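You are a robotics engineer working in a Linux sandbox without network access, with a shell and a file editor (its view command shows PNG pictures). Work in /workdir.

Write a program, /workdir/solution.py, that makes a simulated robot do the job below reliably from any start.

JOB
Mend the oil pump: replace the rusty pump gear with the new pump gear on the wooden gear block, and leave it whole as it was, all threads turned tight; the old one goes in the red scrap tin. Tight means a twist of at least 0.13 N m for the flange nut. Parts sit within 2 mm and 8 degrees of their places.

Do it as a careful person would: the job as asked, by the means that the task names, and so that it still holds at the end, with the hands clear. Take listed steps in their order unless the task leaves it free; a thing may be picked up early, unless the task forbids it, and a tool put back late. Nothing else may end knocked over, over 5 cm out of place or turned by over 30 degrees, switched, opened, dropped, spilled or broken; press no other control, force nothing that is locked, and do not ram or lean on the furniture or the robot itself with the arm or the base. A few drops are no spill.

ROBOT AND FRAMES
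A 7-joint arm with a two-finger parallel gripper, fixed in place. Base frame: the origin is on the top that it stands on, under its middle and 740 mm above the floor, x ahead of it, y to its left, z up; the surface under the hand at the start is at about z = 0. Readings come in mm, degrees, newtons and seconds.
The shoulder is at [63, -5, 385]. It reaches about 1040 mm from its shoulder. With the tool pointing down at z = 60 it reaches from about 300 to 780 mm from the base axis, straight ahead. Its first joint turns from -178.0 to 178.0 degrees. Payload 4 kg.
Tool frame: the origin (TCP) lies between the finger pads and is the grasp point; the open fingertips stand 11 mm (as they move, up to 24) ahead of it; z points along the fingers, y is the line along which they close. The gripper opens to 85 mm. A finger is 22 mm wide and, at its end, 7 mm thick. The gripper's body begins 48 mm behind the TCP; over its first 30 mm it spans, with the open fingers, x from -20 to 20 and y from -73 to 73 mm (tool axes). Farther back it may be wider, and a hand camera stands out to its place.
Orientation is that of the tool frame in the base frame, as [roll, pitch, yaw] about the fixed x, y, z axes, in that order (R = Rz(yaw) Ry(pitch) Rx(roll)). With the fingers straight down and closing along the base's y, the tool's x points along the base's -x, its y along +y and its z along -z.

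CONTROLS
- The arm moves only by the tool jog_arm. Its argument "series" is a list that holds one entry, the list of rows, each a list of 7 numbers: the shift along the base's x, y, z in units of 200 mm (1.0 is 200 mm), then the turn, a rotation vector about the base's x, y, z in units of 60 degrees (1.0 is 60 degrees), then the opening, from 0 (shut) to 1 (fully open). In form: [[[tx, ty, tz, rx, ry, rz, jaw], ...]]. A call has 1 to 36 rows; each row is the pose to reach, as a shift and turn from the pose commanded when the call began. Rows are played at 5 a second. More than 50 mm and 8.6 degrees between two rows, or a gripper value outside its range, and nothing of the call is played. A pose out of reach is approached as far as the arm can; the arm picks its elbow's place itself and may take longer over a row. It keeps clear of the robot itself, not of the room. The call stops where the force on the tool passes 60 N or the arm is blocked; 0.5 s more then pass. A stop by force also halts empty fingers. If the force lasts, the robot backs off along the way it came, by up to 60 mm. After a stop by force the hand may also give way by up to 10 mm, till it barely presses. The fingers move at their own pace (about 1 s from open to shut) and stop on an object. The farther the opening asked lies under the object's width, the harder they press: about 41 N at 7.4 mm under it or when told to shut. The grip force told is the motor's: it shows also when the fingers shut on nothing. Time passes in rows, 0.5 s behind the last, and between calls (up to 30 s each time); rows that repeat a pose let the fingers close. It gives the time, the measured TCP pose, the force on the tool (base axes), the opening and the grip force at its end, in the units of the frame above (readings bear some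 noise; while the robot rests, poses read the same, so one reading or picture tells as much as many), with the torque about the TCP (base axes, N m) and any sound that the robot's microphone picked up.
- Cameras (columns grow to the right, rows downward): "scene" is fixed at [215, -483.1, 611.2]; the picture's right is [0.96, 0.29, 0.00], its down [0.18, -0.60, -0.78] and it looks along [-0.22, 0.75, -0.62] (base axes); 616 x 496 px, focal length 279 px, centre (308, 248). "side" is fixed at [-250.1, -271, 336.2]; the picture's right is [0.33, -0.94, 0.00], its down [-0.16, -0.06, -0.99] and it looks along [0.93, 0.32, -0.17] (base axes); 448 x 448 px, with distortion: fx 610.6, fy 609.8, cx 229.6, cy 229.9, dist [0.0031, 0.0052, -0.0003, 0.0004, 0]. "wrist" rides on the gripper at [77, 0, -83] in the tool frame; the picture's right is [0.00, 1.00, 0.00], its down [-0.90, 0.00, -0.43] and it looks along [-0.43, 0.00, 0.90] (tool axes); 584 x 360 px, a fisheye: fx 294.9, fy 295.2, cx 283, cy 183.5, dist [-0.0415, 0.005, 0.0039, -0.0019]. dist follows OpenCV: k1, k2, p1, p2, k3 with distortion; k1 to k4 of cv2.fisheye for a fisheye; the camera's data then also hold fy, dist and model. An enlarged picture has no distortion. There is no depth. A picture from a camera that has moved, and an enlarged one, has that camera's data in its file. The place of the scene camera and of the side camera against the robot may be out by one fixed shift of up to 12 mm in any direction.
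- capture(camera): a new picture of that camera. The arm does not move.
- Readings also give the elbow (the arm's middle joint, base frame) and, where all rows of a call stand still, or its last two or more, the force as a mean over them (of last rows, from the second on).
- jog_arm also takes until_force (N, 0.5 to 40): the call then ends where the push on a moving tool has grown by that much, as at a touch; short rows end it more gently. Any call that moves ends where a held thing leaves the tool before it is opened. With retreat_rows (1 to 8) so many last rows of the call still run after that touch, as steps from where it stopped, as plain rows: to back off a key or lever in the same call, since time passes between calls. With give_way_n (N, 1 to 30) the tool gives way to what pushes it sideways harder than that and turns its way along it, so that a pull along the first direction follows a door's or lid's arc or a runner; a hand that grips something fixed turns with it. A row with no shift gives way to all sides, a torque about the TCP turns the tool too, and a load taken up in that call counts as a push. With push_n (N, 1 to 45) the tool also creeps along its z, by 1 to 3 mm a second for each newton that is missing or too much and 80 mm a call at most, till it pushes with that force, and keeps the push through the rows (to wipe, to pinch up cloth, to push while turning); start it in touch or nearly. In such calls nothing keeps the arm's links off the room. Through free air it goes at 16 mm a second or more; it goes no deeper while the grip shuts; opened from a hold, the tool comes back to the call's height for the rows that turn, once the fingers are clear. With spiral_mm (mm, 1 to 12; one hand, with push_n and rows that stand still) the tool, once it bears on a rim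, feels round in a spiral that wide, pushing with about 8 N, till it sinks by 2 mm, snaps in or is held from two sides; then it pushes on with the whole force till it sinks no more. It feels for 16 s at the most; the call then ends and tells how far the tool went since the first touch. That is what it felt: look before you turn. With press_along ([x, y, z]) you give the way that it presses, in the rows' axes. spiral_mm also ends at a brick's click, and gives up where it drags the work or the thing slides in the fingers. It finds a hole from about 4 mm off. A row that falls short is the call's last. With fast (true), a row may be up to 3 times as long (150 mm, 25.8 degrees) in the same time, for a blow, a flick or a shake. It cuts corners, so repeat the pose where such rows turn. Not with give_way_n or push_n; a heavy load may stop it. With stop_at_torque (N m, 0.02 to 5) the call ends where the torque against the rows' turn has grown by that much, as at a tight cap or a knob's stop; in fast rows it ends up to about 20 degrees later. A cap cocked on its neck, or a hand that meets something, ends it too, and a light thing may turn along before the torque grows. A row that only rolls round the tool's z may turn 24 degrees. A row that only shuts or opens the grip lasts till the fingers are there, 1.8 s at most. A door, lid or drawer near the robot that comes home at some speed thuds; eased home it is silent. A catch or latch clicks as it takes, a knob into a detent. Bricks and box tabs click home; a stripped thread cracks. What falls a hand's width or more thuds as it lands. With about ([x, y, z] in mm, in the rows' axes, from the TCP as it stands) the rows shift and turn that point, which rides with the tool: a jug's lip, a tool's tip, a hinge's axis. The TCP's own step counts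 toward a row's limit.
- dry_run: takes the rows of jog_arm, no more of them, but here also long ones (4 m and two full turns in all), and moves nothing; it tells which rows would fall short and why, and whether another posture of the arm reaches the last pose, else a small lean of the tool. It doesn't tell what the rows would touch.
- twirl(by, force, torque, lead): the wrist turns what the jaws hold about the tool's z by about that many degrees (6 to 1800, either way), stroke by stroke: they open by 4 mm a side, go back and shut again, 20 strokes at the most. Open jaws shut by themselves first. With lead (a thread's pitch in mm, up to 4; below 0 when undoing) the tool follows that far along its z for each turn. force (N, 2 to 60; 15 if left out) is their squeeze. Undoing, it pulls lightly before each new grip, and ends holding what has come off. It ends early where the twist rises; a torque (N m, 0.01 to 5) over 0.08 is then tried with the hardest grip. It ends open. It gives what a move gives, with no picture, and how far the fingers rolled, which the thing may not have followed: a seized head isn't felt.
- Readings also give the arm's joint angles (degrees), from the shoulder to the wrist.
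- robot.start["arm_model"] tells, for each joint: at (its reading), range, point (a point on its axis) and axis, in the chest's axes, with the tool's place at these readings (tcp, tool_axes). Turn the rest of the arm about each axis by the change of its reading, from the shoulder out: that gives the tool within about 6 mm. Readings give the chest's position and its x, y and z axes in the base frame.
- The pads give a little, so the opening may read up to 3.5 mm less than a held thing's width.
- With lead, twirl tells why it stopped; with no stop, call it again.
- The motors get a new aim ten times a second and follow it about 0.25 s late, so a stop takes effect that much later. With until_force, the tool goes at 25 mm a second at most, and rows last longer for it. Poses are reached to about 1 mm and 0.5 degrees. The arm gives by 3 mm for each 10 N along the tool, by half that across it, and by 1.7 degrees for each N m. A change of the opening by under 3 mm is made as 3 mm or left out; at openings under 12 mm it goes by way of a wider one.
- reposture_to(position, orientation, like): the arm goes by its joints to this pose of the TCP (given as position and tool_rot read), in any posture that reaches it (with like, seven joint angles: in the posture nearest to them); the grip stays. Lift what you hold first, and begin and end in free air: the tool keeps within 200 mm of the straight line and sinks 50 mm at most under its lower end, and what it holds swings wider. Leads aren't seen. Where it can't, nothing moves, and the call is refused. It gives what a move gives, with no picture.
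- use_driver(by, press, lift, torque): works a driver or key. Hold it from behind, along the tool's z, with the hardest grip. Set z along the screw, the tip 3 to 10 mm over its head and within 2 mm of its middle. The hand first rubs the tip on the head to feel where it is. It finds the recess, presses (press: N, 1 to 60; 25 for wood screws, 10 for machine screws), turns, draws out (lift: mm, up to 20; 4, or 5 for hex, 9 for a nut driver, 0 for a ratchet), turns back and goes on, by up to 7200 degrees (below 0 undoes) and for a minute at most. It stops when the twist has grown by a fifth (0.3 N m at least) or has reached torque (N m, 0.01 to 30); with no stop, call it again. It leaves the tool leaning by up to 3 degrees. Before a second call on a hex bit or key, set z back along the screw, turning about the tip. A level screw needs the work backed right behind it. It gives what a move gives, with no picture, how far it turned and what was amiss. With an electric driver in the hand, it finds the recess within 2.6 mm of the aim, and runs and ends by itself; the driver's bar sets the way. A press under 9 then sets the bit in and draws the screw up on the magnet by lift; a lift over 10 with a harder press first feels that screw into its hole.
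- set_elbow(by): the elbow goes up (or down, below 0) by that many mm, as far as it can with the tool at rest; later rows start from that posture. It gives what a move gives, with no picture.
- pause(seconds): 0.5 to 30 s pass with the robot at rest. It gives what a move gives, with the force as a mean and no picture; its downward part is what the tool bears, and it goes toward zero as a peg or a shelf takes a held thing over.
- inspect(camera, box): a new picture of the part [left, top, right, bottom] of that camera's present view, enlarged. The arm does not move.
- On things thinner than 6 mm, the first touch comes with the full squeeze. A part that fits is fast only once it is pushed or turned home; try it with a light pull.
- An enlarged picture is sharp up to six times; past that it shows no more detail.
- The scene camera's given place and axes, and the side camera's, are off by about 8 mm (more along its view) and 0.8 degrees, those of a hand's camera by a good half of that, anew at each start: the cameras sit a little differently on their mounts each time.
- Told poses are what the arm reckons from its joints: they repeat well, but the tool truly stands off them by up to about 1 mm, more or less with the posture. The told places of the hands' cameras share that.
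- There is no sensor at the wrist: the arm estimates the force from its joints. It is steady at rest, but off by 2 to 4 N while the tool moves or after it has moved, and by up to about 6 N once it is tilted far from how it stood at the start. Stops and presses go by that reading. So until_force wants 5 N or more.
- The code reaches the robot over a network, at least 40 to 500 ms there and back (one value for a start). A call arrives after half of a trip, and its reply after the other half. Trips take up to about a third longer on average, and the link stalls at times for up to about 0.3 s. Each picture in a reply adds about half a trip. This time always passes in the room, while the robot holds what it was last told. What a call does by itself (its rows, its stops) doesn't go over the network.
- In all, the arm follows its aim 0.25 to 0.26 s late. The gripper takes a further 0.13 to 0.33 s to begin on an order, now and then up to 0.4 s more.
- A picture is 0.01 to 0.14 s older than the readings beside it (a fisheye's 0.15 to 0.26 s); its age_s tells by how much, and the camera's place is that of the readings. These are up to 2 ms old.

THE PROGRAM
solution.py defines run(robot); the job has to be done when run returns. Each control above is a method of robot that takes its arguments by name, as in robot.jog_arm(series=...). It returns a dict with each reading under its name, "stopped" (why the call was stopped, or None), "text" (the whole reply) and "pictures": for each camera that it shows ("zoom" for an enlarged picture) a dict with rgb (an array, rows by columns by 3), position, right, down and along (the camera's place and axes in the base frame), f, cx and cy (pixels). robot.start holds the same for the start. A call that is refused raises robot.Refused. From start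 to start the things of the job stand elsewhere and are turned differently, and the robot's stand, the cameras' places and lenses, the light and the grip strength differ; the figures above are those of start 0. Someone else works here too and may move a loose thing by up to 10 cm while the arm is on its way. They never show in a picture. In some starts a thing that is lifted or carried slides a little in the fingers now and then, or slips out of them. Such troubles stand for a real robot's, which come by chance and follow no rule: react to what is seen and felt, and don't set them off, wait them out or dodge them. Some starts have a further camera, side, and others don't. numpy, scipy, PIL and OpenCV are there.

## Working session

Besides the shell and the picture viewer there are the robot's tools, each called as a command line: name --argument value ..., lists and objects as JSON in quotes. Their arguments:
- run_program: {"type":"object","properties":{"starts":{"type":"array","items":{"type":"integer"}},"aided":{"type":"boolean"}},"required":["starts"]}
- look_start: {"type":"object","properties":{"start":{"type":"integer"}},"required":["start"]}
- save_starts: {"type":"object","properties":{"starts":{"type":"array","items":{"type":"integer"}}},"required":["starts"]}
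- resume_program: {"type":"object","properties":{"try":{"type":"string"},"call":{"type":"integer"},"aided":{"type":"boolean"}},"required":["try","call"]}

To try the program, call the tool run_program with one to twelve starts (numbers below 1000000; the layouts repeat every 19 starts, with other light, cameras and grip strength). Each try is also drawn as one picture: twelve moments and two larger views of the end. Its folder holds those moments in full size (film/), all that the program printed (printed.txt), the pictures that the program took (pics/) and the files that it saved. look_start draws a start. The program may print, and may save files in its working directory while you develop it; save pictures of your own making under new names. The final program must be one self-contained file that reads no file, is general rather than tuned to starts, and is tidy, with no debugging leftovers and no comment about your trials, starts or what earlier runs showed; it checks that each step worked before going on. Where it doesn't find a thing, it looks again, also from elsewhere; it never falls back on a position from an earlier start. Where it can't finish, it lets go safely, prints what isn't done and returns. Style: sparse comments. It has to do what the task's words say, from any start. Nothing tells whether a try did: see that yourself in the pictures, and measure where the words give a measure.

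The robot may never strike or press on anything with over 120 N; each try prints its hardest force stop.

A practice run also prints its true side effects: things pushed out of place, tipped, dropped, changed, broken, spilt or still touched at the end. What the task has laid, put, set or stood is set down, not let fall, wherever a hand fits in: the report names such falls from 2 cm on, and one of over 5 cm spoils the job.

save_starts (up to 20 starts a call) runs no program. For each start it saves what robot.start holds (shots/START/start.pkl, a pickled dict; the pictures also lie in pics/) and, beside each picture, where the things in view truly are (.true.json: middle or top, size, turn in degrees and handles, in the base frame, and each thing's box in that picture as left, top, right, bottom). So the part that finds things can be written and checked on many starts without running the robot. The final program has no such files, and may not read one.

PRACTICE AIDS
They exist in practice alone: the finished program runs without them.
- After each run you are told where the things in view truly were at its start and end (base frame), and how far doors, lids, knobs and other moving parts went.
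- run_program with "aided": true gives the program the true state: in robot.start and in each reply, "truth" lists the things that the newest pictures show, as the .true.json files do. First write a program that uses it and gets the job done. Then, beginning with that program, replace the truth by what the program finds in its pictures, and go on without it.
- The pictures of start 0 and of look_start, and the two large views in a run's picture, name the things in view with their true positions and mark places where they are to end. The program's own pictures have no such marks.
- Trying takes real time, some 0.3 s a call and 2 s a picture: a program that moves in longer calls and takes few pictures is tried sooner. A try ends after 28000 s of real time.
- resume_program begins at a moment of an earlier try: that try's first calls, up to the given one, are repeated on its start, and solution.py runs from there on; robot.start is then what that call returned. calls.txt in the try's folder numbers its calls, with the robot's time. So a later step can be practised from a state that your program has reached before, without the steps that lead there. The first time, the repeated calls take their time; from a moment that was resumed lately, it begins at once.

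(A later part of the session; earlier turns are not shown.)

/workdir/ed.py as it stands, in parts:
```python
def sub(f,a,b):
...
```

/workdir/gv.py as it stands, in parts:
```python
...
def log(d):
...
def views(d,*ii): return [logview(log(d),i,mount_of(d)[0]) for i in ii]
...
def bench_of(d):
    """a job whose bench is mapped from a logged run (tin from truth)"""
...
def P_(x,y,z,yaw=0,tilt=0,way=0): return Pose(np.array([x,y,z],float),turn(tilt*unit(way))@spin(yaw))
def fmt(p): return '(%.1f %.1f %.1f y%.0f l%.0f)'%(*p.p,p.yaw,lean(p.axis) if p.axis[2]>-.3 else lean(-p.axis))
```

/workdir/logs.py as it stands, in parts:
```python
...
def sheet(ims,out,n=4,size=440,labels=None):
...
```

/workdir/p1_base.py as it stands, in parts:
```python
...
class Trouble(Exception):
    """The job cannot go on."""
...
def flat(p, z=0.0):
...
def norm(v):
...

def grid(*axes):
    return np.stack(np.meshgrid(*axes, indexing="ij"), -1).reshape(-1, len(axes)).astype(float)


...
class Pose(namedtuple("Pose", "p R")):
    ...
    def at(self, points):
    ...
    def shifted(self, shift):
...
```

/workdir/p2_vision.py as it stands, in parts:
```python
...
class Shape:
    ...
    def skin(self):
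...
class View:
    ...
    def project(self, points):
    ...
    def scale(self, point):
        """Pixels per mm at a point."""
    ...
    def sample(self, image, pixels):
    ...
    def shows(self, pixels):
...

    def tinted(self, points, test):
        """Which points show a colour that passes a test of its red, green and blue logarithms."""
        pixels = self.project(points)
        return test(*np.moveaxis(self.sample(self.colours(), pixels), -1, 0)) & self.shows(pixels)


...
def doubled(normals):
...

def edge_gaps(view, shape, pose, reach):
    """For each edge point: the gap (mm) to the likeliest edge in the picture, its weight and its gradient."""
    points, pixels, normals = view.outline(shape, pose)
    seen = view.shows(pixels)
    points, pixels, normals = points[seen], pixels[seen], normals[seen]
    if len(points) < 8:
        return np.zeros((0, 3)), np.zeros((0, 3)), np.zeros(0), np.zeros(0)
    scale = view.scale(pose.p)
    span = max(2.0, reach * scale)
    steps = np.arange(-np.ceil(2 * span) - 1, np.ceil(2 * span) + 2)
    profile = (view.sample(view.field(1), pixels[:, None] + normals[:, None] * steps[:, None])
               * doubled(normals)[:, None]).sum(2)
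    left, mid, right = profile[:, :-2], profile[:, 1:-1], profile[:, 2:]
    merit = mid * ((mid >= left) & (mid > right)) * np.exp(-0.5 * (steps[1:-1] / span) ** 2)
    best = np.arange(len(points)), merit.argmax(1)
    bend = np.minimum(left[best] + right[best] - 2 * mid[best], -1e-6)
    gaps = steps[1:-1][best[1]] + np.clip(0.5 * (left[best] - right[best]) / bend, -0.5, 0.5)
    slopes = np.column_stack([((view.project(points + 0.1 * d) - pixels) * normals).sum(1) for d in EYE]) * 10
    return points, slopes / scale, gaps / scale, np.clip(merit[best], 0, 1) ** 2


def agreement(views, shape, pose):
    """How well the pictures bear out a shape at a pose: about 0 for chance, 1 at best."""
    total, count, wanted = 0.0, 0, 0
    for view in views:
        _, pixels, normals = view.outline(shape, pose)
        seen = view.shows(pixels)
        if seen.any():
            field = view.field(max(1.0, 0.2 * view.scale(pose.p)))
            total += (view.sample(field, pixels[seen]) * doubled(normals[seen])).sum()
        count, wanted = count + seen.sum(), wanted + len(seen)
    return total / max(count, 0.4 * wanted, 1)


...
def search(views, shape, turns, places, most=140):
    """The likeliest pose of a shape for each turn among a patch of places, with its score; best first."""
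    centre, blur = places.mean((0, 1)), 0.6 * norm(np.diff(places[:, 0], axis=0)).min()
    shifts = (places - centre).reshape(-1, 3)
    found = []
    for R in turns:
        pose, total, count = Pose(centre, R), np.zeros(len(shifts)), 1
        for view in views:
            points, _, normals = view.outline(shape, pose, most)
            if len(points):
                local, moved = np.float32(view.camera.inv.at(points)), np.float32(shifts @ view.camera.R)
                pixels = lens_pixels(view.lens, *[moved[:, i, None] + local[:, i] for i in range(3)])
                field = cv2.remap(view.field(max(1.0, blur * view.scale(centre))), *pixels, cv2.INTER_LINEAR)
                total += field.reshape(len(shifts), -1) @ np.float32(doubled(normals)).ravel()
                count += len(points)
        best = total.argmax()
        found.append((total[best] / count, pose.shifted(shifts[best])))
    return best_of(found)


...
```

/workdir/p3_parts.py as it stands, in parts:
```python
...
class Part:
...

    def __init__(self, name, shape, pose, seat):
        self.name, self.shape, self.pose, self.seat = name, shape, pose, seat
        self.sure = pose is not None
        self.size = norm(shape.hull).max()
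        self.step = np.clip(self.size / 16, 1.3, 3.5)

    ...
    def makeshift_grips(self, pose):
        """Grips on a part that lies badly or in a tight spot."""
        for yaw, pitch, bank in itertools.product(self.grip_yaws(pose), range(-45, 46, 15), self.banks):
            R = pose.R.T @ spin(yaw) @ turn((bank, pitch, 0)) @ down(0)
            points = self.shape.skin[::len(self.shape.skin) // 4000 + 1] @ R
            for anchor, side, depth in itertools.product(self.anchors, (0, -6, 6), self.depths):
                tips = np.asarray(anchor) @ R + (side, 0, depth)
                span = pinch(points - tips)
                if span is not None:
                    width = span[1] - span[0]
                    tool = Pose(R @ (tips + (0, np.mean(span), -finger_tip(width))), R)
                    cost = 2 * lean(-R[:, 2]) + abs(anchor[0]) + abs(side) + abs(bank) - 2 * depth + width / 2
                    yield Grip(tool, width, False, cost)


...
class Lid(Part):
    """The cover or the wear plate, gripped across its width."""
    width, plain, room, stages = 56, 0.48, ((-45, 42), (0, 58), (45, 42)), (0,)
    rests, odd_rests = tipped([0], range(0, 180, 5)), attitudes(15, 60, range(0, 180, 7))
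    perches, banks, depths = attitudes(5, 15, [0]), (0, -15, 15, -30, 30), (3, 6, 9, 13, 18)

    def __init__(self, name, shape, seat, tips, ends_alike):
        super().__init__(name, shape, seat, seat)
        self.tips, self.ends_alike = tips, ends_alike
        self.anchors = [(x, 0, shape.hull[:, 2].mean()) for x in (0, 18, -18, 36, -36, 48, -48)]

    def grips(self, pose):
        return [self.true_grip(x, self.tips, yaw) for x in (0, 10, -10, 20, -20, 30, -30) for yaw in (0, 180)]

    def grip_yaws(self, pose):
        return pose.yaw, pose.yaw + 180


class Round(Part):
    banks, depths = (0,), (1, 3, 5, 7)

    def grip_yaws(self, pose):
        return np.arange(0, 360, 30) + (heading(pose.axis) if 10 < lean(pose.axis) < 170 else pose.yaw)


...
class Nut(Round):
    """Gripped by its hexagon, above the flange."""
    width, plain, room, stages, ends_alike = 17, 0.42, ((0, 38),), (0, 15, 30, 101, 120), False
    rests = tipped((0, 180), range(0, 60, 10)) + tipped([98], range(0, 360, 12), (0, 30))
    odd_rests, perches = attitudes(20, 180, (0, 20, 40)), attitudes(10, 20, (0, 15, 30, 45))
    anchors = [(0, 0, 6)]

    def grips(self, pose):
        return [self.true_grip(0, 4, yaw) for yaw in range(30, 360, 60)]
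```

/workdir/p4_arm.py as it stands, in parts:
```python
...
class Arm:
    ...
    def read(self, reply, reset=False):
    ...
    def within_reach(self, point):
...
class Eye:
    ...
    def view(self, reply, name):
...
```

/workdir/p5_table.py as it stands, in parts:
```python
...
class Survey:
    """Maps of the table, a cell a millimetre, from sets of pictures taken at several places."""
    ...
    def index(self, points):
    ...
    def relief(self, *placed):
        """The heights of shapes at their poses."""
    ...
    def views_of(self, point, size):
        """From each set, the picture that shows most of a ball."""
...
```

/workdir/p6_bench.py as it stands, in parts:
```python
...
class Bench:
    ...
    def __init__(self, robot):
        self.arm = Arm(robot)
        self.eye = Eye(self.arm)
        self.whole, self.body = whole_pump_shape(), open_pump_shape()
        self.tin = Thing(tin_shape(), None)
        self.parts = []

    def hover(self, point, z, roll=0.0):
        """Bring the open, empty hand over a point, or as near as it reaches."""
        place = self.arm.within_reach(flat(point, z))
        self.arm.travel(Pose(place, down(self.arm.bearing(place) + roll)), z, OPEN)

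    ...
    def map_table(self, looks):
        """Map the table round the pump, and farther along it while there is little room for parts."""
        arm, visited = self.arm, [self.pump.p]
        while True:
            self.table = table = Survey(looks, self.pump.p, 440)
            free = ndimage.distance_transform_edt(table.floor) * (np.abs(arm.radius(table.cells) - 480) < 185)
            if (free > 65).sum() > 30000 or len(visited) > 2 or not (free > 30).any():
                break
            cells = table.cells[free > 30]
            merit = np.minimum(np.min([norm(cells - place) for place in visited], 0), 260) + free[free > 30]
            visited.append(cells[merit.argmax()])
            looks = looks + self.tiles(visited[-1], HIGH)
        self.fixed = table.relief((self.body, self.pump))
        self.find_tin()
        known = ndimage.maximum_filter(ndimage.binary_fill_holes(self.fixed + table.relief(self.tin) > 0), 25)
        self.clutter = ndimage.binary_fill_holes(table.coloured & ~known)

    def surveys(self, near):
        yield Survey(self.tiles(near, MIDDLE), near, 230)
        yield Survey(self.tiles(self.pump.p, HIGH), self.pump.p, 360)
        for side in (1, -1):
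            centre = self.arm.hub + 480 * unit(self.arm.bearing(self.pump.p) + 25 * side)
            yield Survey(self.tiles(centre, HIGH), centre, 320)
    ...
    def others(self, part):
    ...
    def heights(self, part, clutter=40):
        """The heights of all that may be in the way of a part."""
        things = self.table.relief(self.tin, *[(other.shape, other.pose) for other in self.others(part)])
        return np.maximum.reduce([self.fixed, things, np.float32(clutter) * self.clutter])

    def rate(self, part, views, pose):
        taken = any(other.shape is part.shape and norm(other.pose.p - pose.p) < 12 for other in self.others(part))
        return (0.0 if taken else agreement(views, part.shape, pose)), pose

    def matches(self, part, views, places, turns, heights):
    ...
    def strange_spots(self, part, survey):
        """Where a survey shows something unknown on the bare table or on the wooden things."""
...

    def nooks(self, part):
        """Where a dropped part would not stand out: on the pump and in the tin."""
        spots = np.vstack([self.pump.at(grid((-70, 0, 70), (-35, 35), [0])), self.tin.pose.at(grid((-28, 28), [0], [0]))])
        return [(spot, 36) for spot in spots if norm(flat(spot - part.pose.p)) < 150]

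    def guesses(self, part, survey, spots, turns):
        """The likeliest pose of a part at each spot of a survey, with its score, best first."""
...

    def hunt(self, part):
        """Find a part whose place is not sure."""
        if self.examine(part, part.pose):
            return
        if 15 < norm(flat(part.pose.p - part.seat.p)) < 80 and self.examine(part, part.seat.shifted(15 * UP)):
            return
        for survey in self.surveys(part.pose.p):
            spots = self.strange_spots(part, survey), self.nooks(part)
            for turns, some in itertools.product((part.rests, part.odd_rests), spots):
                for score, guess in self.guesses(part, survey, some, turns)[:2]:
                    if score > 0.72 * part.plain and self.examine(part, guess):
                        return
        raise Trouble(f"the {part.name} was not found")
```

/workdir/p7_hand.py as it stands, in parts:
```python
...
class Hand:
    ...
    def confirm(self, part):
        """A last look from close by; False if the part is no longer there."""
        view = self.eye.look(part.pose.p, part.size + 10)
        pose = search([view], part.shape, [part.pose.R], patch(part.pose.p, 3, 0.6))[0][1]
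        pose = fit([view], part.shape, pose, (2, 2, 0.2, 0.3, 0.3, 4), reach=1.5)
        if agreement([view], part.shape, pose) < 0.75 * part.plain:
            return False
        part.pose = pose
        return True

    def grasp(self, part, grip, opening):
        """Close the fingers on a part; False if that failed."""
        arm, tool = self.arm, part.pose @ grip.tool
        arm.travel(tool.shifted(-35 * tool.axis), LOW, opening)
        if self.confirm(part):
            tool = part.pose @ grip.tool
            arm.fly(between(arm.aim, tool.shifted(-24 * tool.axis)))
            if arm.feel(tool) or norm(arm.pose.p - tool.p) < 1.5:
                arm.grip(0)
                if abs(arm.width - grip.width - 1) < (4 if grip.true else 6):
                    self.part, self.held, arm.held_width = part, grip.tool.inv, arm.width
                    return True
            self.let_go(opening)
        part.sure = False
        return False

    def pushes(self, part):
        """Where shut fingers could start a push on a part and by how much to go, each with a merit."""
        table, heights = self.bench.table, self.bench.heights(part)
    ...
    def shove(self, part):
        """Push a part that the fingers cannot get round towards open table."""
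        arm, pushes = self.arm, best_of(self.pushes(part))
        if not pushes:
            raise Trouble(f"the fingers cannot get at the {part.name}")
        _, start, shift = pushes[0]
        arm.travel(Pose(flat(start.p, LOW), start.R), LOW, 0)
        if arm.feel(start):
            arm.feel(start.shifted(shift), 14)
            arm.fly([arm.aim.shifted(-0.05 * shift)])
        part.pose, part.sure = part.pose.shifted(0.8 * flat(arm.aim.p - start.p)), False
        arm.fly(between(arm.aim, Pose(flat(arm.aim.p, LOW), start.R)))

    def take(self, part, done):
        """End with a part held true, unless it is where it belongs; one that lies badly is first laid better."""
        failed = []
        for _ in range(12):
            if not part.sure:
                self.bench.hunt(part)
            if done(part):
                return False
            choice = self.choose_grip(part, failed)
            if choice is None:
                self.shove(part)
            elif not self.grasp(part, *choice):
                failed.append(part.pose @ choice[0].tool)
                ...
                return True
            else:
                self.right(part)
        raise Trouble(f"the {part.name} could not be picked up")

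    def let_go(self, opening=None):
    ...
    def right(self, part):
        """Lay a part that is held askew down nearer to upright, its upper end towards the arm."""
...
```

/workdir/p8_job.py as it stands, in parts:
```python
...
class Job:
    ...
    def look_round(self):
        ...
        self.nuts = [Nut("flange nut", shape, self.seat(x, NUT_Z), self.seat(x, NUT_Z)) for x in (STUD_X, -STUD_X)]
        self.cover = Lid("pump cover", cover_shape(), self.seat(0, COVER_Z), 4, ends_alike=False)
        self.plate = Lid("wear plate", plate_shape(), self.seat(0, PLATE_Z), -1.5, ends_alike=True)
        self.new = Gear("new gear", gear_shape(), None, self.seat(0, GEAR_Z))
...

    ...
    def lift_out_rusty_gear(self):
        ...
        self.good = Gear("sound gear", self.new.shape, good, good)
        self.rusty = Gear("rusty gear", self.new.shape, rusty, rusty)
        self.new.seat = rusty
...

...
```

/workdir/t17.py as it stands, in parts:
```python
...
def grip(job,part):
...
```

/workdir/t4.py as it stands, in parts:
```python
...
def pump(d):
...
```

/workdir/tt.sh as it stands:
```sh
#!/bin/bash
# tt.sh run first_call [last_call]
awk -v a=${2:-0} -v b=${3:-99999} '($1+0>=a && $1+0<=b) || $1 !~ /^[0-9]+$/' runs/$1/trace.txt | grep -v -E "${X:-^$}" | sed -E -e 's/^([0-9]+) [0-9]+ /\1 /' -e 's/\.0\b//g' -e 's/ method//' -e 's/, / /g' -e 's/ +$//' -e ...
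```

```bash
cd /workdir && cat replay.py logs.py ed.py | head -90; ls runs | tr '\n' ' '; python t18.py 2>&1 | tail -22
```

```text
"""offline: feed a logged run's replies to the program"""
import glob,pickle,sys,cv2,numpy as np
from logs import sheet
np.set_printoptions(suppress=True,precision=2,linewidth=200)
for f in sorted(glob.glob('/workdir/p[0-9]_*.py')): exec(compile(open(f).read(),f,'exec'))
def unpack(r):
    r=dict(r)
    if r.get('pictures'): r['pictures']={k:dict(v,rgb=cv2.imdecode(v['rgb'],1)) for k,v in r['pictures'].items()}
    return r
class End(BaseException): pass
class Replay:
    Refused=KeyError
    def __init__(s,d,stop=None): s.L=pickle.load(open(d+'/log.pkl','rb')); s.start=unpack(s.L[0][2]); s.i=0; s.stop=stop or len(s.L)
    def __getattr__(s,name):
        def f(**kw):
            s.i+=1
            if s.i>=s.stop or s.L[s.i][0]!=name: raise End(s.i,name)
            return unpack(s.L[s.i][2])
        return f
def logview(L,i,mount):
    r=unpack(L[i][2]); j=max(k for k in range(i+1) if 'tool_rot' in L[k][2]); a=L[j][2]
    return View(list(r['pictures'].values())[0],mount,Pose(np.array(a['position']),Rotation.from_euler('xyz',a['tool_rot'],degrees=True).as_matrix()),a['width'])
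def truth(L,i,name):
    for k in range(i,-1,-1):
        c=[t for t in L[k][2].get('truth') or [] if name in t['name']]
        if c: return c
def draw(v,*sp):
    im=v.rgb.copy()
    for shape,pose in sp:
        _,px,_=v.outline(shape,pose)
        for u,ok in zip(px,v.shows(px)): cv2.circle(im,tuple((u*16).clip(-1e5,1e5).astype(int).tolist()),12,(0,255,0) if ok else (255,0,0),-1,shift=4)
    return im
import pickle,cv2,numpy as np
def load(d):
    L=pickle.load(open(d+'/log.pkl','rb'))
    for e in L: e['pic']['rgb']=cv2.imdecode(e['pic']['rgb'],1)
    return L
def sheet(ims,out,n=4,size=440,labels=None):
    T=[]
    for i,im in enumerate(ims):
        if im.dtype!=np.uint8: im=np.clip(im,0,255).astype(np.uint8)
        if im.ndim==2: im=np.dstack([im]*3)
        k=size/max(im.shape[:2]); im=cv2.resize(im,None,fx=k,fy=k,interpolation=cv2.INTER_AREA)
        if labels: cv2.putText(im,str(labels[i]),(3,14),0,.5,(255,0,255),1)
        T.append(im)
    h=max(t.shape[0] for t in T); w=max(t.shape[1] for t in T)
    M=np.zeros((h*((len(T)+n-1)//n),w*min(n,len(T)),3),np.uint8)
    for i,t in enumerate(T): M[i//n*h:i//n*h+t.shape[0],i%n*w:i%n*w+t.shape[1]]=t
    cv2.imwrite(out,M[...,::-1])
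def sub(f,a,b):
    s=open(f).read(); assert s.count(a)==1,(f,a,s.count(a)); open(f,'w').write(s.replace(a,b))
002_start1 003_start0 004_start0 005_start0 006_start0 007_start18 008_start0 008_start1 008_start18 009_start10 009_start14 009_start15 009_start16 009_start17 009_start2 009_start3 009_start4 009_start5 009_start7 009_start8 009_start9 010_start3 010_start4 010_start5 011_start19 011_start21 011_start22 011_start23 011_start24 011_start25 011_start27 011_start28 011_start30 011_start33 011_start34 011_start37 012_start22 013_start19 013_start23 013_start27 013_start33 013_start34 013_start37 014_start0 015_start0 015_start1 015_start3 016_start0 016_start1 016_start15 016_start2 016_start3 016_start4 017_start0 017_start5 0 (559.9 181.4 80.8 y44 l96) 96 0.59 0.41 96 [0.02, 0.0]
0 (633.7 -7.8 -0.4 y-71 l95) 95 0.51 0.38 95 [0.01, 0.2]
0 (629.3 2.9 -1.2 y31 l89) 89 0.51 0.39 89 [0.2, 0.01]
0 (658.9 -21.4 6.8 y46 l83) 83 0.42 0.30 83 [0.21, 0.23]
1 (494.9 284.9 10.9 y-17 l98) 98 0.54 0.56 98 [0.02, 0.02]
1 (463.7 314.1 8.8 y78 l95) 95 0.53 0.53 95 [0.03, 0.02]
1 (375.3 347.0 9.0 y86 l99) 99 0.55 0.56 99 [0.04, 0.03]
1 (385.6 353.4 -0.6 y45 l2) 2 0.65 0.66 2 [0.02, 0.01]
1 (481.5 307.4 -0.4 y-10 l2) 2 0.64 0.65 2 [0.01, 0.02]
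gear 0.51 0.51 [0.04, 0.03]
gear 0.44 0.45 [0.02, 0.03]
gear 0.42 0.43 [0.02, 0.02]
gear 0.43 0.43 [0.65, 0.64]
gear 0.38 0.39 [0.6, 0.63]
plate 0.87 0.87 [0.75, 0.7]
cover 0.73 0.73 [0.01, 0.02]
cover 0.34 0.31 [0.01, 0.02]
```

```bash
cd /workdir && cat > t19.py <<'EOF'
from gv import *
import time
ims=[]
B={}
for d in ('016_start0','016_start1','016_start2','016_start3','016_start15','017_start5'):
    job=bench_of(d); b=job.bench; t=b.table
    known=ndimage.maximum_filter(ndimage.binary_fill_holes(b.fixed + t.relief(b.tin) > 0), 25)
    unk=~t.floor&~known&~ndimage.binary_dilation(b.clutter,iterations=8)
    dist=ndimage.distance_transform_edt(unk)
    rgb=np.zeros(t.cells.shape[:2]+(3,),np.uint8)
    for v in t.looks[1]:
        px=v.project(t.cells); s=v.shows(px); rgb[s]=v.sample(v.rgb,px)[s]
    im=np.dstack([np.clip(dist*3,0,255),t.floor*120+known*60,b.clutter*255+~t.seen*90]).astype(np.uint8)
    L=b.arm.robot.L
    for x in {x['name']:x for e in L[:40] for x in e[2].get('truth') or []}.values():
        p=np.array(x.get('centre',x.get('top')))
        if d==('016_start0'): print({k:v for k,v in x.items() if k not in('box',)})
    ims+=[rgb,im]
    B[d]=dict(floor=t.floor,bare=t.bare,seen=t.seen,coloured=t.coloured,known=known,clutter=b.clutter,corner=t.corner,pump=tuple(b.pump))
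pickle.dump(B,open('v/maps.pkl','wb'))
sheet(ims,'v/a.png',4,400)
EOF
time python t19.py 2>&1 | cut -c1-260 | tail -22
```

```text
{'name': 'pump gear', 'centre': [325.0, 103.0, 28.0], 'size': [42.0, 40.0, 56.0], 'yaw': 9.0, 'tilt': 0, 'foot_top_z': [0.0, 56.0]}
{'name': 'brass wear plate', 'centre': [474.0, 134.0, 55.0], 'size': [140.0, 56.0, 5.0], 'yaw': -135.0, 'tilt': 0, 'foot_top_z': [52.0, 57.0]}
{'name': 'pump cover', 'centre': [474.0, 134.0, 69.0], 'size': [140.0, 56.0, 22.0], 'yaw': -135.0, 'tilt': 0, 'foot_top_z': [57.0, 80.0]}
{'name': 'flange nut', 'centre': [434.0, 95.0, 82.0], 'size': [21.0, 21.0, 12.0], 'yaw': -135.0, 'tilt': 0, 'foot_top_z': [76.0, 88.0]}
{'name': 'scrap', 'top': [512.0, 3.0, 4.0], 'size': [114.0, 94.0], 'yaw': -141.0}
{'name': 'ribbed wooden rest', 'centre': [647.0, 258.0, 8.0], 'size': [160.0, 170.0, 16.0], 'yaw': -135.0, 'tilt': 0, 'foot_top_z': [0.0, 16.0]}
{'name': 'red scrap tin', 'centre': [512.0, 3.0, 18.0], 'size': [120.0, 100.0, 35.0], 'yaw': -141.0, 'tilt': 0, 'foot_top_z': [0.0, 35.0]}
{'name': 'wooden gear block', 'centre': [332.0, 35.0, 13.0], 'size': [60.0, 60.0, 26.0], 'yaw': -135.0, 'tilt': 0, 'foot_top_z': [0.0, 26.0]}
{'name': 'oil pump leaflet', 'centre': [617.0, -171.0, 133.0], 'size': [420.0, 193.0, 265.0], 'yaw': -136.0, 'tilt': 0, 'foot_top_z': [0.0, 265.0]}
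{'name': 'black lock washer', 'centre': [293.0, -96.0, 19.0], 'size': [31.0, 31.0, 3.0], 'yaw': 8.0, 'tilt': 0, 'foot_top_z': [17.0, 20.0]}
{'name': 'distance sleeve', 'centre': [233.0, -35.0, 15.0], 'size': [34.0, 34.0, 12.0], 'yaw': -25.0, 'tilt': 0, 'foot_top_z': [9.0, 21.0]}
{'name': 'needle bearing', 'centre': [233.0, -156.0, 22.0], 'size': [31.0, 31.0, 26.0], 'yaw': -124.0, 'tilt': 0, 'foot_top_z': [9.0, 35.0]}
{'name': 'yellow-ringed gear', 'centre': [173.0, -95.0, 18.0], 'size': [47.0, 47.0, 17.0], 'yaw': -36.0, 'tilt': 0, 'foot_top_z': [9.0, 26.0]}
{'name': 'left gear board', 'centre': [233.0, -156.0, 9.0], 'size': [250.0, 250.0, 17.0], 'yaw': -135.0, 'tilt': 0, 'foot_top_z': [0.0, 17.0]}
{'name': 'red-ringed gear', 'centre': [293.0, -216.0, 22.0], 'size': [57.0, 57.0, 26.0], 'yaw': -113.0, 'tilt': 0, 'foot_top_z': [9.0, 35.0]}
real	2m5.143s
user	2m20.335s
sys	0m7.199s
```

View /workdir/v/a.png

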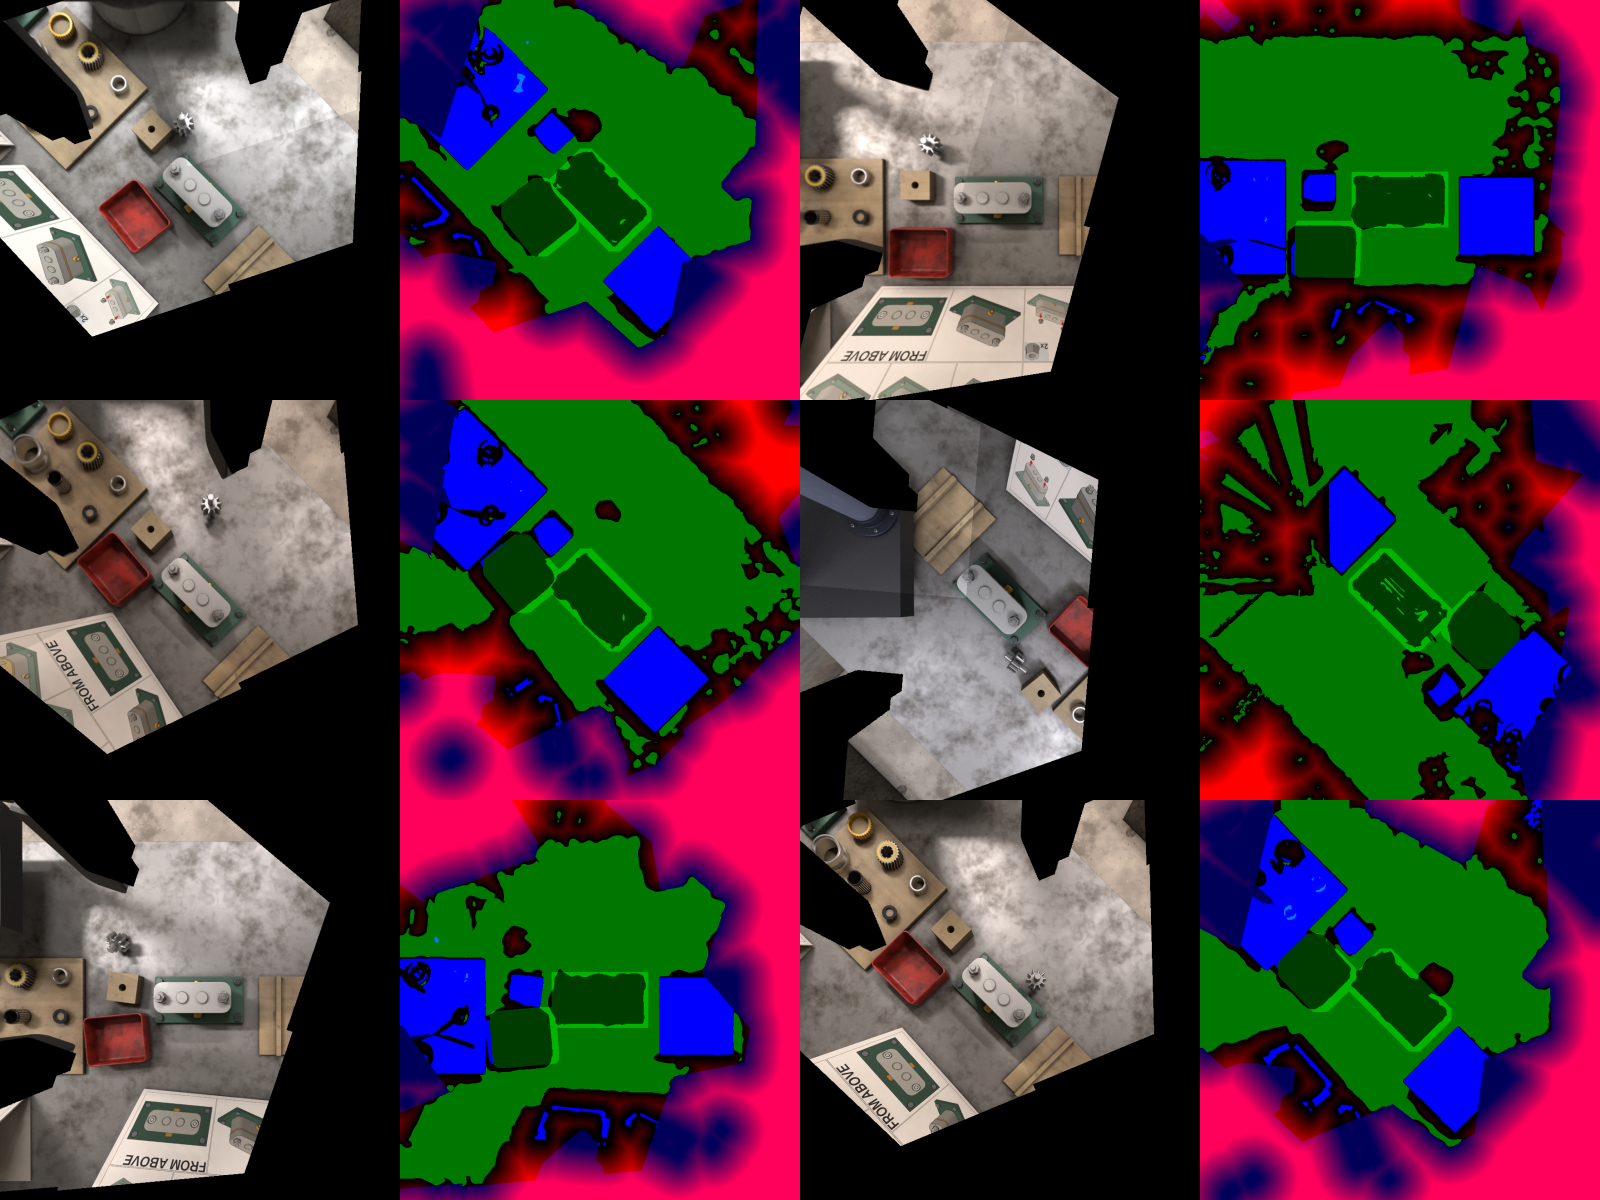

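```bash
cd /workdir && mkdir -p bak/03 && cp p[0-9]_*.py bak/03/ && cat > e1.py <<'EOF'
from ed import sub
f='p2_vision.py'
sub(f,'''def edge_gaps(''','''def leverage(normals):
    """Weights for a field's values along an outline that give little credit to an even grain."""
    weights = doubled(normals) - 0.9 * doubled(normals).mean(0)
    return np.float32(weights / (weights * doubled(normals)).sum(1).mean())


def edge_gaps(''')
sub(f,'''* doubled(normals[seen])).sum()''','''* leverage(normals[seen])).sum()''')
sub(f,'''@ np.float32(doubled(normals)).ravel()''','''@ leverage(normals).ravel()''')
sub(f,'''    def tinted(self''','''    def vividness(self, points):
        colours = self.sample(self.colours(), self.project(points))
        return np.median(norm(colours - colours.mean(-1, keepdims=True)))

    def tinted(self''')
f='p1_base.py'
sub(f,'''def grid(''','''def depth(mask):
    """How far inside a mask each cell lies."""
    return ndimage.distance_transform_edt(mask)


def grown(mask, radius):
    return depth(~mask) <= radius


def grid(''')
f='p3_parts.py'
sub(f,'''    def __init__(self, name, shape, pose, seat):
        self.name, self.shape, self.pose, self.seat = name, shape, pose, seat
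        self.sure = pose is not None
''','''    def __init__(self, name, shape, pose, seat, grey=True):
        self.name, self.shape, self.pose, self.seat, self.grey = name, shape, pose, seat, grey
        self.sure = pose is not None
        self.misses = []
''')
sub(f,'''    def __init__(self, name, shape, seat, tips, ends_alike):
        super().__init__(name, shape, seat, seat)''','''    def __init__(self, name, shape, seat, tips, ends_alike, grey):
        super().__init__(name, shape, seat, seat, grey)''')
sub(f,'''            for anchor, side, depth in itertools.product(self.anchors, (0, -6, 6), self.depths):
                tips = np.asarray(anchor) @ R + (side, 0, depth)''','''            for anchor, side, bite in itertools.product(self.anchors, (0, -6, 6), self.bites):
                tips = np.asarray(anchor) @ R + (side, 0, bite)''')
sub(f,'- 2 * depth + width','- 2 * bite + width')
sub(f,'perches, banks, depths =','perches, banks, bites =')
sub(f,'banks, depths = (0,)','banks, bites = (0,)')
sub(f,'17, 0.42, ((0, 38),)','17, 0.45, ((0, 38),)')
f='p6_bench.py'
sub(f,'''        self.parts = []
''','''        self.parts = []
        self.table = self.headroom = None
''')
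sub(f,'''        place = self.arm.within_reach(flat(point, z))
''','''        if self.headroom is not None:
            z = max(z, self.headroom[self.table.index(self.arm.within_reach(flat(point, z)))])
        place = self.arm.within_reach(flat(point, z))
''')
sub(f,'''free = ndimage.distance_transform_edt(table.floor) *''','''free = depth(table.floor) *''')
sub(f,'''        self.clutter = ndimage.binary_fill_holes(table.coloured & ~known)
''','''        clutter = ndimage.binary_fill_holes(table.coloured & ~known)
        # Wide stretches that are neither table nor low things may rise steeply, as the leaflet does.
        beyond = grown(~grown(depth(table.floor | known | clutter) > 14, 14 + 35), 35)
        self.clutter = clutter & ~beyond
        self.walls = np.float32(np.minimum(2 * depth(beyond), 270))
        self.headroom = ndimage.maximum_filter(self.walls, 201) - 45
''')
sub(f,'''np.maximum.reduce([self.fixed, things,''','''np.maximum.reduce([self.fixed, self.walls, things,''')
sub(f,'''        taken = any(other.shape is part.shape and norm(other.pose.p - pose.p) < 12 for other in self.others(part))
        return (0.0 if taken else agreement(views, part.shape, pose)), pose
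''','''        """How likely the pictures show this part, and no other, at a pose."""
        taken = any(other.shape is part.shape and norm(other.pose.p - pose.p) < 12 for other in self.others(part))
        mirage = sum(norm(miss - pose.p) < 8 for miss in part.misses) > 1
        coloured = any((view.vividness(pose.at(part.shape.skin[::20])) < 0.25) == part.grey for view in views)
        return (agreement(views, part.shape, pose) if coloured and not taken and not mirage else 0.0), pose
''')
sub(f,'''    def nooks(self, part):''','''    def nooks(self, near):''')
sub(f,'''if norm(flat(spot - part.pose.p)) < 150]''','''if norm(flat(spot - near)) < 170]''')
sub(f,'''        for survey in self.surveys(part.pose.p):
            spots = self.strange_spots(part, survey), self.nooks(part)
''','''        near = part.misses[0] if part.misses else part.pose.p
        for survey in self.surveys(near):
            spots = self.strange_spots(part, survey), self.nooks(near)
''')
f='p7_hand.py'
s=open(f).read().replace('ndimage.distance_transform_edt(','depth('); open(f,'w').write(s)
f='p8_job.py'
sub(f,'4, ends_alike=False)','4, ends_alike=False, grey=True)')
sub(f,'-1.5, ends_alike=True)','-1.5, ends_alike=True, grey=False)')
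sub(f,'self.new.shape, rusty, rusty)','self.new.shape, rusty, rusty, grey=False)')
EOF
python e1.py && ./tt.sh 017_start5 80 230 | cut -c1-170 | head -60
```

```text
82  examine P(565.5 341.8 0 y45.3 l0) False P(565.5 341.8 0 y45.3 l0) true(593 270 16 y-122 l180) true(505 165 82 y-135 l0) 0.15
97  tiles [565.5 341.8 0] 220.00
97  guesses 5 72 0.40 P(576.7 167 21.2 y-34.8 l101) 0.39 P(407.5 150.8 19 y46.8 l92) 0.39 P(504.3 236.1 16.4 y42.4 l89) 0.40
101  examine P(576.7 167 21.2 y-34.8 l101) True P(556 177.5 78.8 y36.9 l83) true(505 165 82 y-135 l0) 0.47
102  choose_grip T(567.4 165.5 97.9 y-46 l30) False w19 o34
104  confirm False P(556 177.5 78.8 y36.9 l83) true(505 165 82 y-135 l0) -0.02
104  hunt flange nut
108  examine P(556 177.5 78.8 y36.9 l83) False P(556 177.5 78.8 y36.9 l83) true(505 165 82 y-135 l0) true(593 270 16 y-122 l180) 0.36
112  examine P(584.3 244.4 91 y44.9 l0) False P(556 177.5 78.8 y36.9 l83) true(505 165 82 y-135 l0) true(593 270 16 y-122 l180) 0.35
127  tiles [556 177.5 78.8] 220.00
127  guesses 5 72 0.38 P(636.2 -2.6 36.6 y10.3 l88) 0.30 P(485.3 306.2 -1.3 y139.9 l95) 0.26 P(491.9 300.9 13.6 y113.3 l94) 0.38
131  examine P(636.2 -2.6 36.6 y10.3 l88) True P(633.6 -7.3 5.2 y-60.3 l95) true(505 165 82 y-135 l0) 0.47
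132  choose_grip T(617.9 0.4 25.3 y-18 l45) False w20 o35
134  confirm False P(633.6 -7.3 5.2 y-60.3 l95) true(505 165 82 y-135 l0) 0.23
134  hunt flange nut
138  examine P(633.6 -7.3 5.2 y-60.3 l95) True P(628.8 2.7 5.4 y10.1 l86) true(505 165 82 y-135 l0) 0.46
139  choose_grip T(628.7 2.6 24.9 y-47 l0) False w19 o34
141  confirm False P(628.8 2.7 5.4 y10.1 l86) true(505 165 82 y-135 l0) 0.02
141  hunt flange nut
145  examine P(628.8 2.7 5.4 y10.1 l86) False P(628.8 2.7 5.4 y10.1 l86) true(505 165 82 y-135 l0) true(593 270 16 y-122 l180) 0.33
160  tiles [628.8 2.7 5.4] 220.00
160  guesses 5 72 0.45 P(451.3 208.6 10.9 y-114.1 l97) 0.42 P(726.1 200.6 24.9 y92.7 l81) 0.39 P(432 121.4 28.7 y-118.4 l104) 0.45
164  examine P(451.3 208.6 10.9 y-114.1 l97) False P(628.8 2.7 5.4 y10.1 l86) true(505 165 82 y-135 l0) true(593 270 16 y-122 l180) 0.27
168  examine P(726.1 200.6 24.9 y92.7 l81) False P(628.8 2.7 5.4 y10.1 l86) true(505 165 82 y-135 l0) true(593 270 16 y-122 l180) 0.30
168  guesses 1 72 0.35 P(515.7 75.3 39.9 y158.2 l100) 0.35
172  examine P(515.7 75.3 39.9 y158.2 l100) False P(628.8 2.7 5.4 y10.1 l86) true(505 165 82 y-135 l0) true(593 270 16 y-122 l180) 0.37
172  guesses 5 318 0.43 P(370.1 28.8 12.3 y7.7 l52) 0.43 P(726.2 203.6 20.1 y25.7 l77) 0.42 P(441.7 127.2 24.2 y28.8 l66) 0.43
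176  examine P(370.1 28.8 12.3 y7.7 l52) False P(628.8 2.7 5.4 y10.1 l86) true(505 165 82 y-135 l0) true(593 270 16 y-122 l180) 0.29
180  examine P(726.2 203.6 20.1 y25.7 l77) False P(628.8 2.7 5.4 y10.1 l86) true(505 165 82 y-135 l0) true(593 270 16 y-122 l180) 0.31
180  guesses 1 318 0.47 P(464.9 49.9 5.1 y29.8 l55) 0.47
184  examine P(464.9 49.9 5.1 y29.8 l55) False P(628.8 2.7 5.4 y10.1 l86) true(505 165 82 y-135 l0) true(593 270 16 y-122 l180) 0.32
199  tiles [544.7 204.8 0] 330.00
199  guesses 5 72 0.61 P(629.6 -39.8 39.1 y-172.6 l98) 0.56 P(740.8 65.5 35.9 y-50.5 l88) 0.27 P(670 -55.4 8.8 y127.1 l96) 0.61
203  examine P(629.6 -39.8 39.1 y-172.6 l98) False P(628.8 2.7 5.4 y10.1 l86) true(505 165 82 y-135 l0) true(593 270 16 y-122 l180) 0.39
207  examine P(740.8 65.5 35.9 y-50.5 l88) False P(628.8 2.7 5.4 y10.1 l86) true(505 165 82 y-135 l0) true(593 270 16 y-122 l180) 0.35
207  guesses 1 72 0.48 P(486.8 71.7 17.2 y-3.4 l92) 0.48
211  examine P(486.8 71.7 17.2 y-3.4 l92) False P(628.8 2.7 5.4 y10.1 l86) true(505 165 82 y-135 l0) true(593 270 16 y-122 l180) 0.37
211  guesses 5 318 0.61 P(637.4 -27.1 38.3 y63.8 l77) 0.49 P(743.7 61.7 23.4 y-46.2 l89) 0.40 T(662.5 -13.8 31.7 y87 l54) 0.61
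215  examine P(637.4 -27.1 38.3 y63.8 l77) True P(659 -21.3 6.9 y45.8 l84) true(505 165 82 y-135 l0) 0.43
215  choose_grip None
215  shove flange nut
215  shove raised Trouble('the fingers cannot get at the flange nut')
215  transfer raised Trouble('the fingers cannot get at the flange nut')
215 undo_nut raised Trouble('the fingers cannot get at the flange nut')
```

```bash
cd /workdir && cat > e1.py <<'EOF'
from ed import sub
f='p6_bench.py'
sub(f,'''    def hunt(self, part):
        """Find a part whose place is not sure."""''','''    def hunt(self, part, near):
        """Find a part whose place is not sure; near is where it was last known to be."""''')
sub(f,'''        near = part.misses[0] if part.misses else part.pose.p
''','')
sub(f,'''        raise Trouble(f"the {part.name} was not found")''','''        if not part.misses:
            raise Trouble(f"the {part.name} was not found")
        part.misses = []
        self.hunt(part, near)''')
sub(f,'''        coloured = any((view.vividness(pose.at(part.shape.skin[::20])) < 0.25) == part.grey for view in views)
        return (agreement(views, part.shape, pose) if coloured and not taken and not mirage else 0.0), pose''','''        off_colour = all((view.vividness(pose.at(part.shape.skin[::20])) < 0.25) != part.grey for view in views)
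        return (0.0 if taken or mirage or off_colour else agreement(views, part.shape, pose)), pose''')
f='p7_hand.py'
sub(f,'''        if agreement([view], part.shape, pose) < 0.75 * part.plain:
            return False''','''        if agreement([view], part.shape, pose) < 0.75 * part.plain:
            part.misses.append(part.pose.p)
            return False''')
sub(f,'''                    self.part, self.held, arm.held_width = part, grip.tool.inv, arm.width
''','''                    self.part, self.held, arm.held_width, part.misses = part, grip.tool.inv, arm.width, []
''')
sub(f,'''        if not pushes:
            raise Trouble(f"the fingers cannot get at the {part.name}")
''','''        part.sure = False
        if not pushes:
            part.misses.append(part.pose.p)
            return
''')
sub(f,'''        part.pose, part.sure = part.pose.shifted(0.8 * flat(arm.aim.p - start.p)), False
''','''        part.pose = part.pose.shifted(0.8 * flat(arm.aim.p - start.p))
''')
sub(f,'''        failed = []
        for _ in range(12):
            if not part.sure:
                self.bench.hunt(part)''','''        failed, near = [], part.pose.p
        for _ in range(12):
            if not part.sure:
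                self.bench.hunt(part, near)''')
sub(f,'''                self.right(part)
        raise''','''                self.right(part)
                near = part.pose.p
        raise''')
EOF
python e1.py && cat > t20.py <<'EOF'
from gv import *
import time
d='017_start5'
job=bench_of(d); b=job.bench; L=log(d)
nut=job.nuts[0]; nut.pose=P_(565.5,341.8,0); nut.sure=False
def looks(end):
    ii=[i for i in range(end+1) if L[i][0]=='inspect'][-12:]
    return [views(d,*ii[k:k+4]) for k in (0,4,8)]
ims=[np.clip(b.walls,0,255),np.clip(b.headroom,0,255),np.clip(b.heights(nut)*2.5,0,255)]
for end,c,h in ((97,(565.5,341.8,0),230),(127,(556,177,0),230),(199,b.pump.p,360)):
    S=Survey(looks(end),np.array(c),h)
    for nm,spots in (('blob',b.strange_spots(nut,S)),('nook',b.nooks(nut.pose.p))):
        for T in (nut.rests,nut.odd_rests):
            t=time.process_time(); g=b.guesses(nut,S,spots,T); print(end,nm,len(spots),len(T),['%.2f %s'%(s,fmt(p)) for s,p in g[:3]],'%.0fs'%(time.process_time()-t))
    v=S.views_of(np.array([593,270,16.]),30)
    for w in v[:3]:
        c=w.project(np.array([593,270,16.])).astype(int); h=int(50*w.scale(np.array([593,270,16.]))); ims.append(w.rgb[max(c[1]-h,0):c[1]+h,max(c[0]-h,0):c[0]+h])
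sheet(ims,'v/a.png',3,330)
EOF
python t20.py
```

```text
97 blob 5 72 ['0.48 (407.4 150.8 18.9 y47 l92)', '0.24 (504.3 236.1 16.4 y42 l89)', '0.21 (769.4 245.2 8.9 y-51 l95)'] 3s
97 blob 5 318 ['0.37 (406.8 138.9 22.4 y-69 l45)', '0.20 (584.2 172.8 23.2 y47 l67)', '0.20 (742.6 243.9 32.3 y73 l44)'] 10s
97 nook 4 72 ['0.65 (593.4 269.8 20.2 y-137 l4)', '0.31 (592.2 268.6 26.9 y157 l96)', '0.30 (534.8 202.5 87.9 y13 l98)'] 13s
97 nook 4 318 ['0.76 (593.6 270.2 21.6 y-2 l19)', '0.61 (593.6 269.4 19.7 y16 l27)', '0.38 (534.9 195.3 82.7 y27 l38)'] 66s
127 blob 5 72 ['0.20 (488.6 302.7 11.6 y-22 l94)', '0.20 (496.0 266.4 51.9 y134 l97)', '0.20 (485.4 303.2 7.6 y-11 l96)'] 5s
127 blob 5 318 ['0.33 (425.4 132.0 9.2 y34 l65)', '0.25 (411.2 17.6 32.1 y36 l76)', '0.23 (508.0 270.2 51.6 y-45 l83)'] 18s
127 nook 4 72 ['0.44 (559.0 216.1 85.7 y174 l11)', '0.35 (592.3 272.7 9.2 y22 l9)', '0.34 (531.3 193.2 79.2 y57 l10)'] 18s
127 nook 4 318 ['0.39 (559.7 216.2 79.3 y0 l7)', '0.37 (633.9 236.3 6.7 y12 l13)', '0.35 (531.6 192.5 82.1 y22 l29)'] 66s
199 blob 5 72 ['0.25 (512.3 290.3 40.3 y149 l95)', '0.25 (541.9 -34.1 1.1 y-116 l105)', '0.23 (494.9 268.9 49.9 y178 l95)'] 5s
199 blob 5 318 ['0.34 (485.7 -46.4 25.3 y44 l78)', '0.31 (529.2 -31.0 -3.1 y45 l73)', '0.27 (377.2 16.9 8.1 y37 l52)'] 15s
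199 nook 4 72 ['0.65 (593.4 269.9 21.2 y-125 l2)', '0.39 (571.7 177.0 20.8 y-117 l92)', '0.37 (632.9 235.7 21.4 y-159 l1)'] 13s
199 nook 4 318 ['0.66 (593.3 269.9 21.4 y3 l1)', '0.39 (571.6 176.8 21.2 y45 l92)', '0.38 (633.2 235.6 19.1 y6 l4)'] 53s
```

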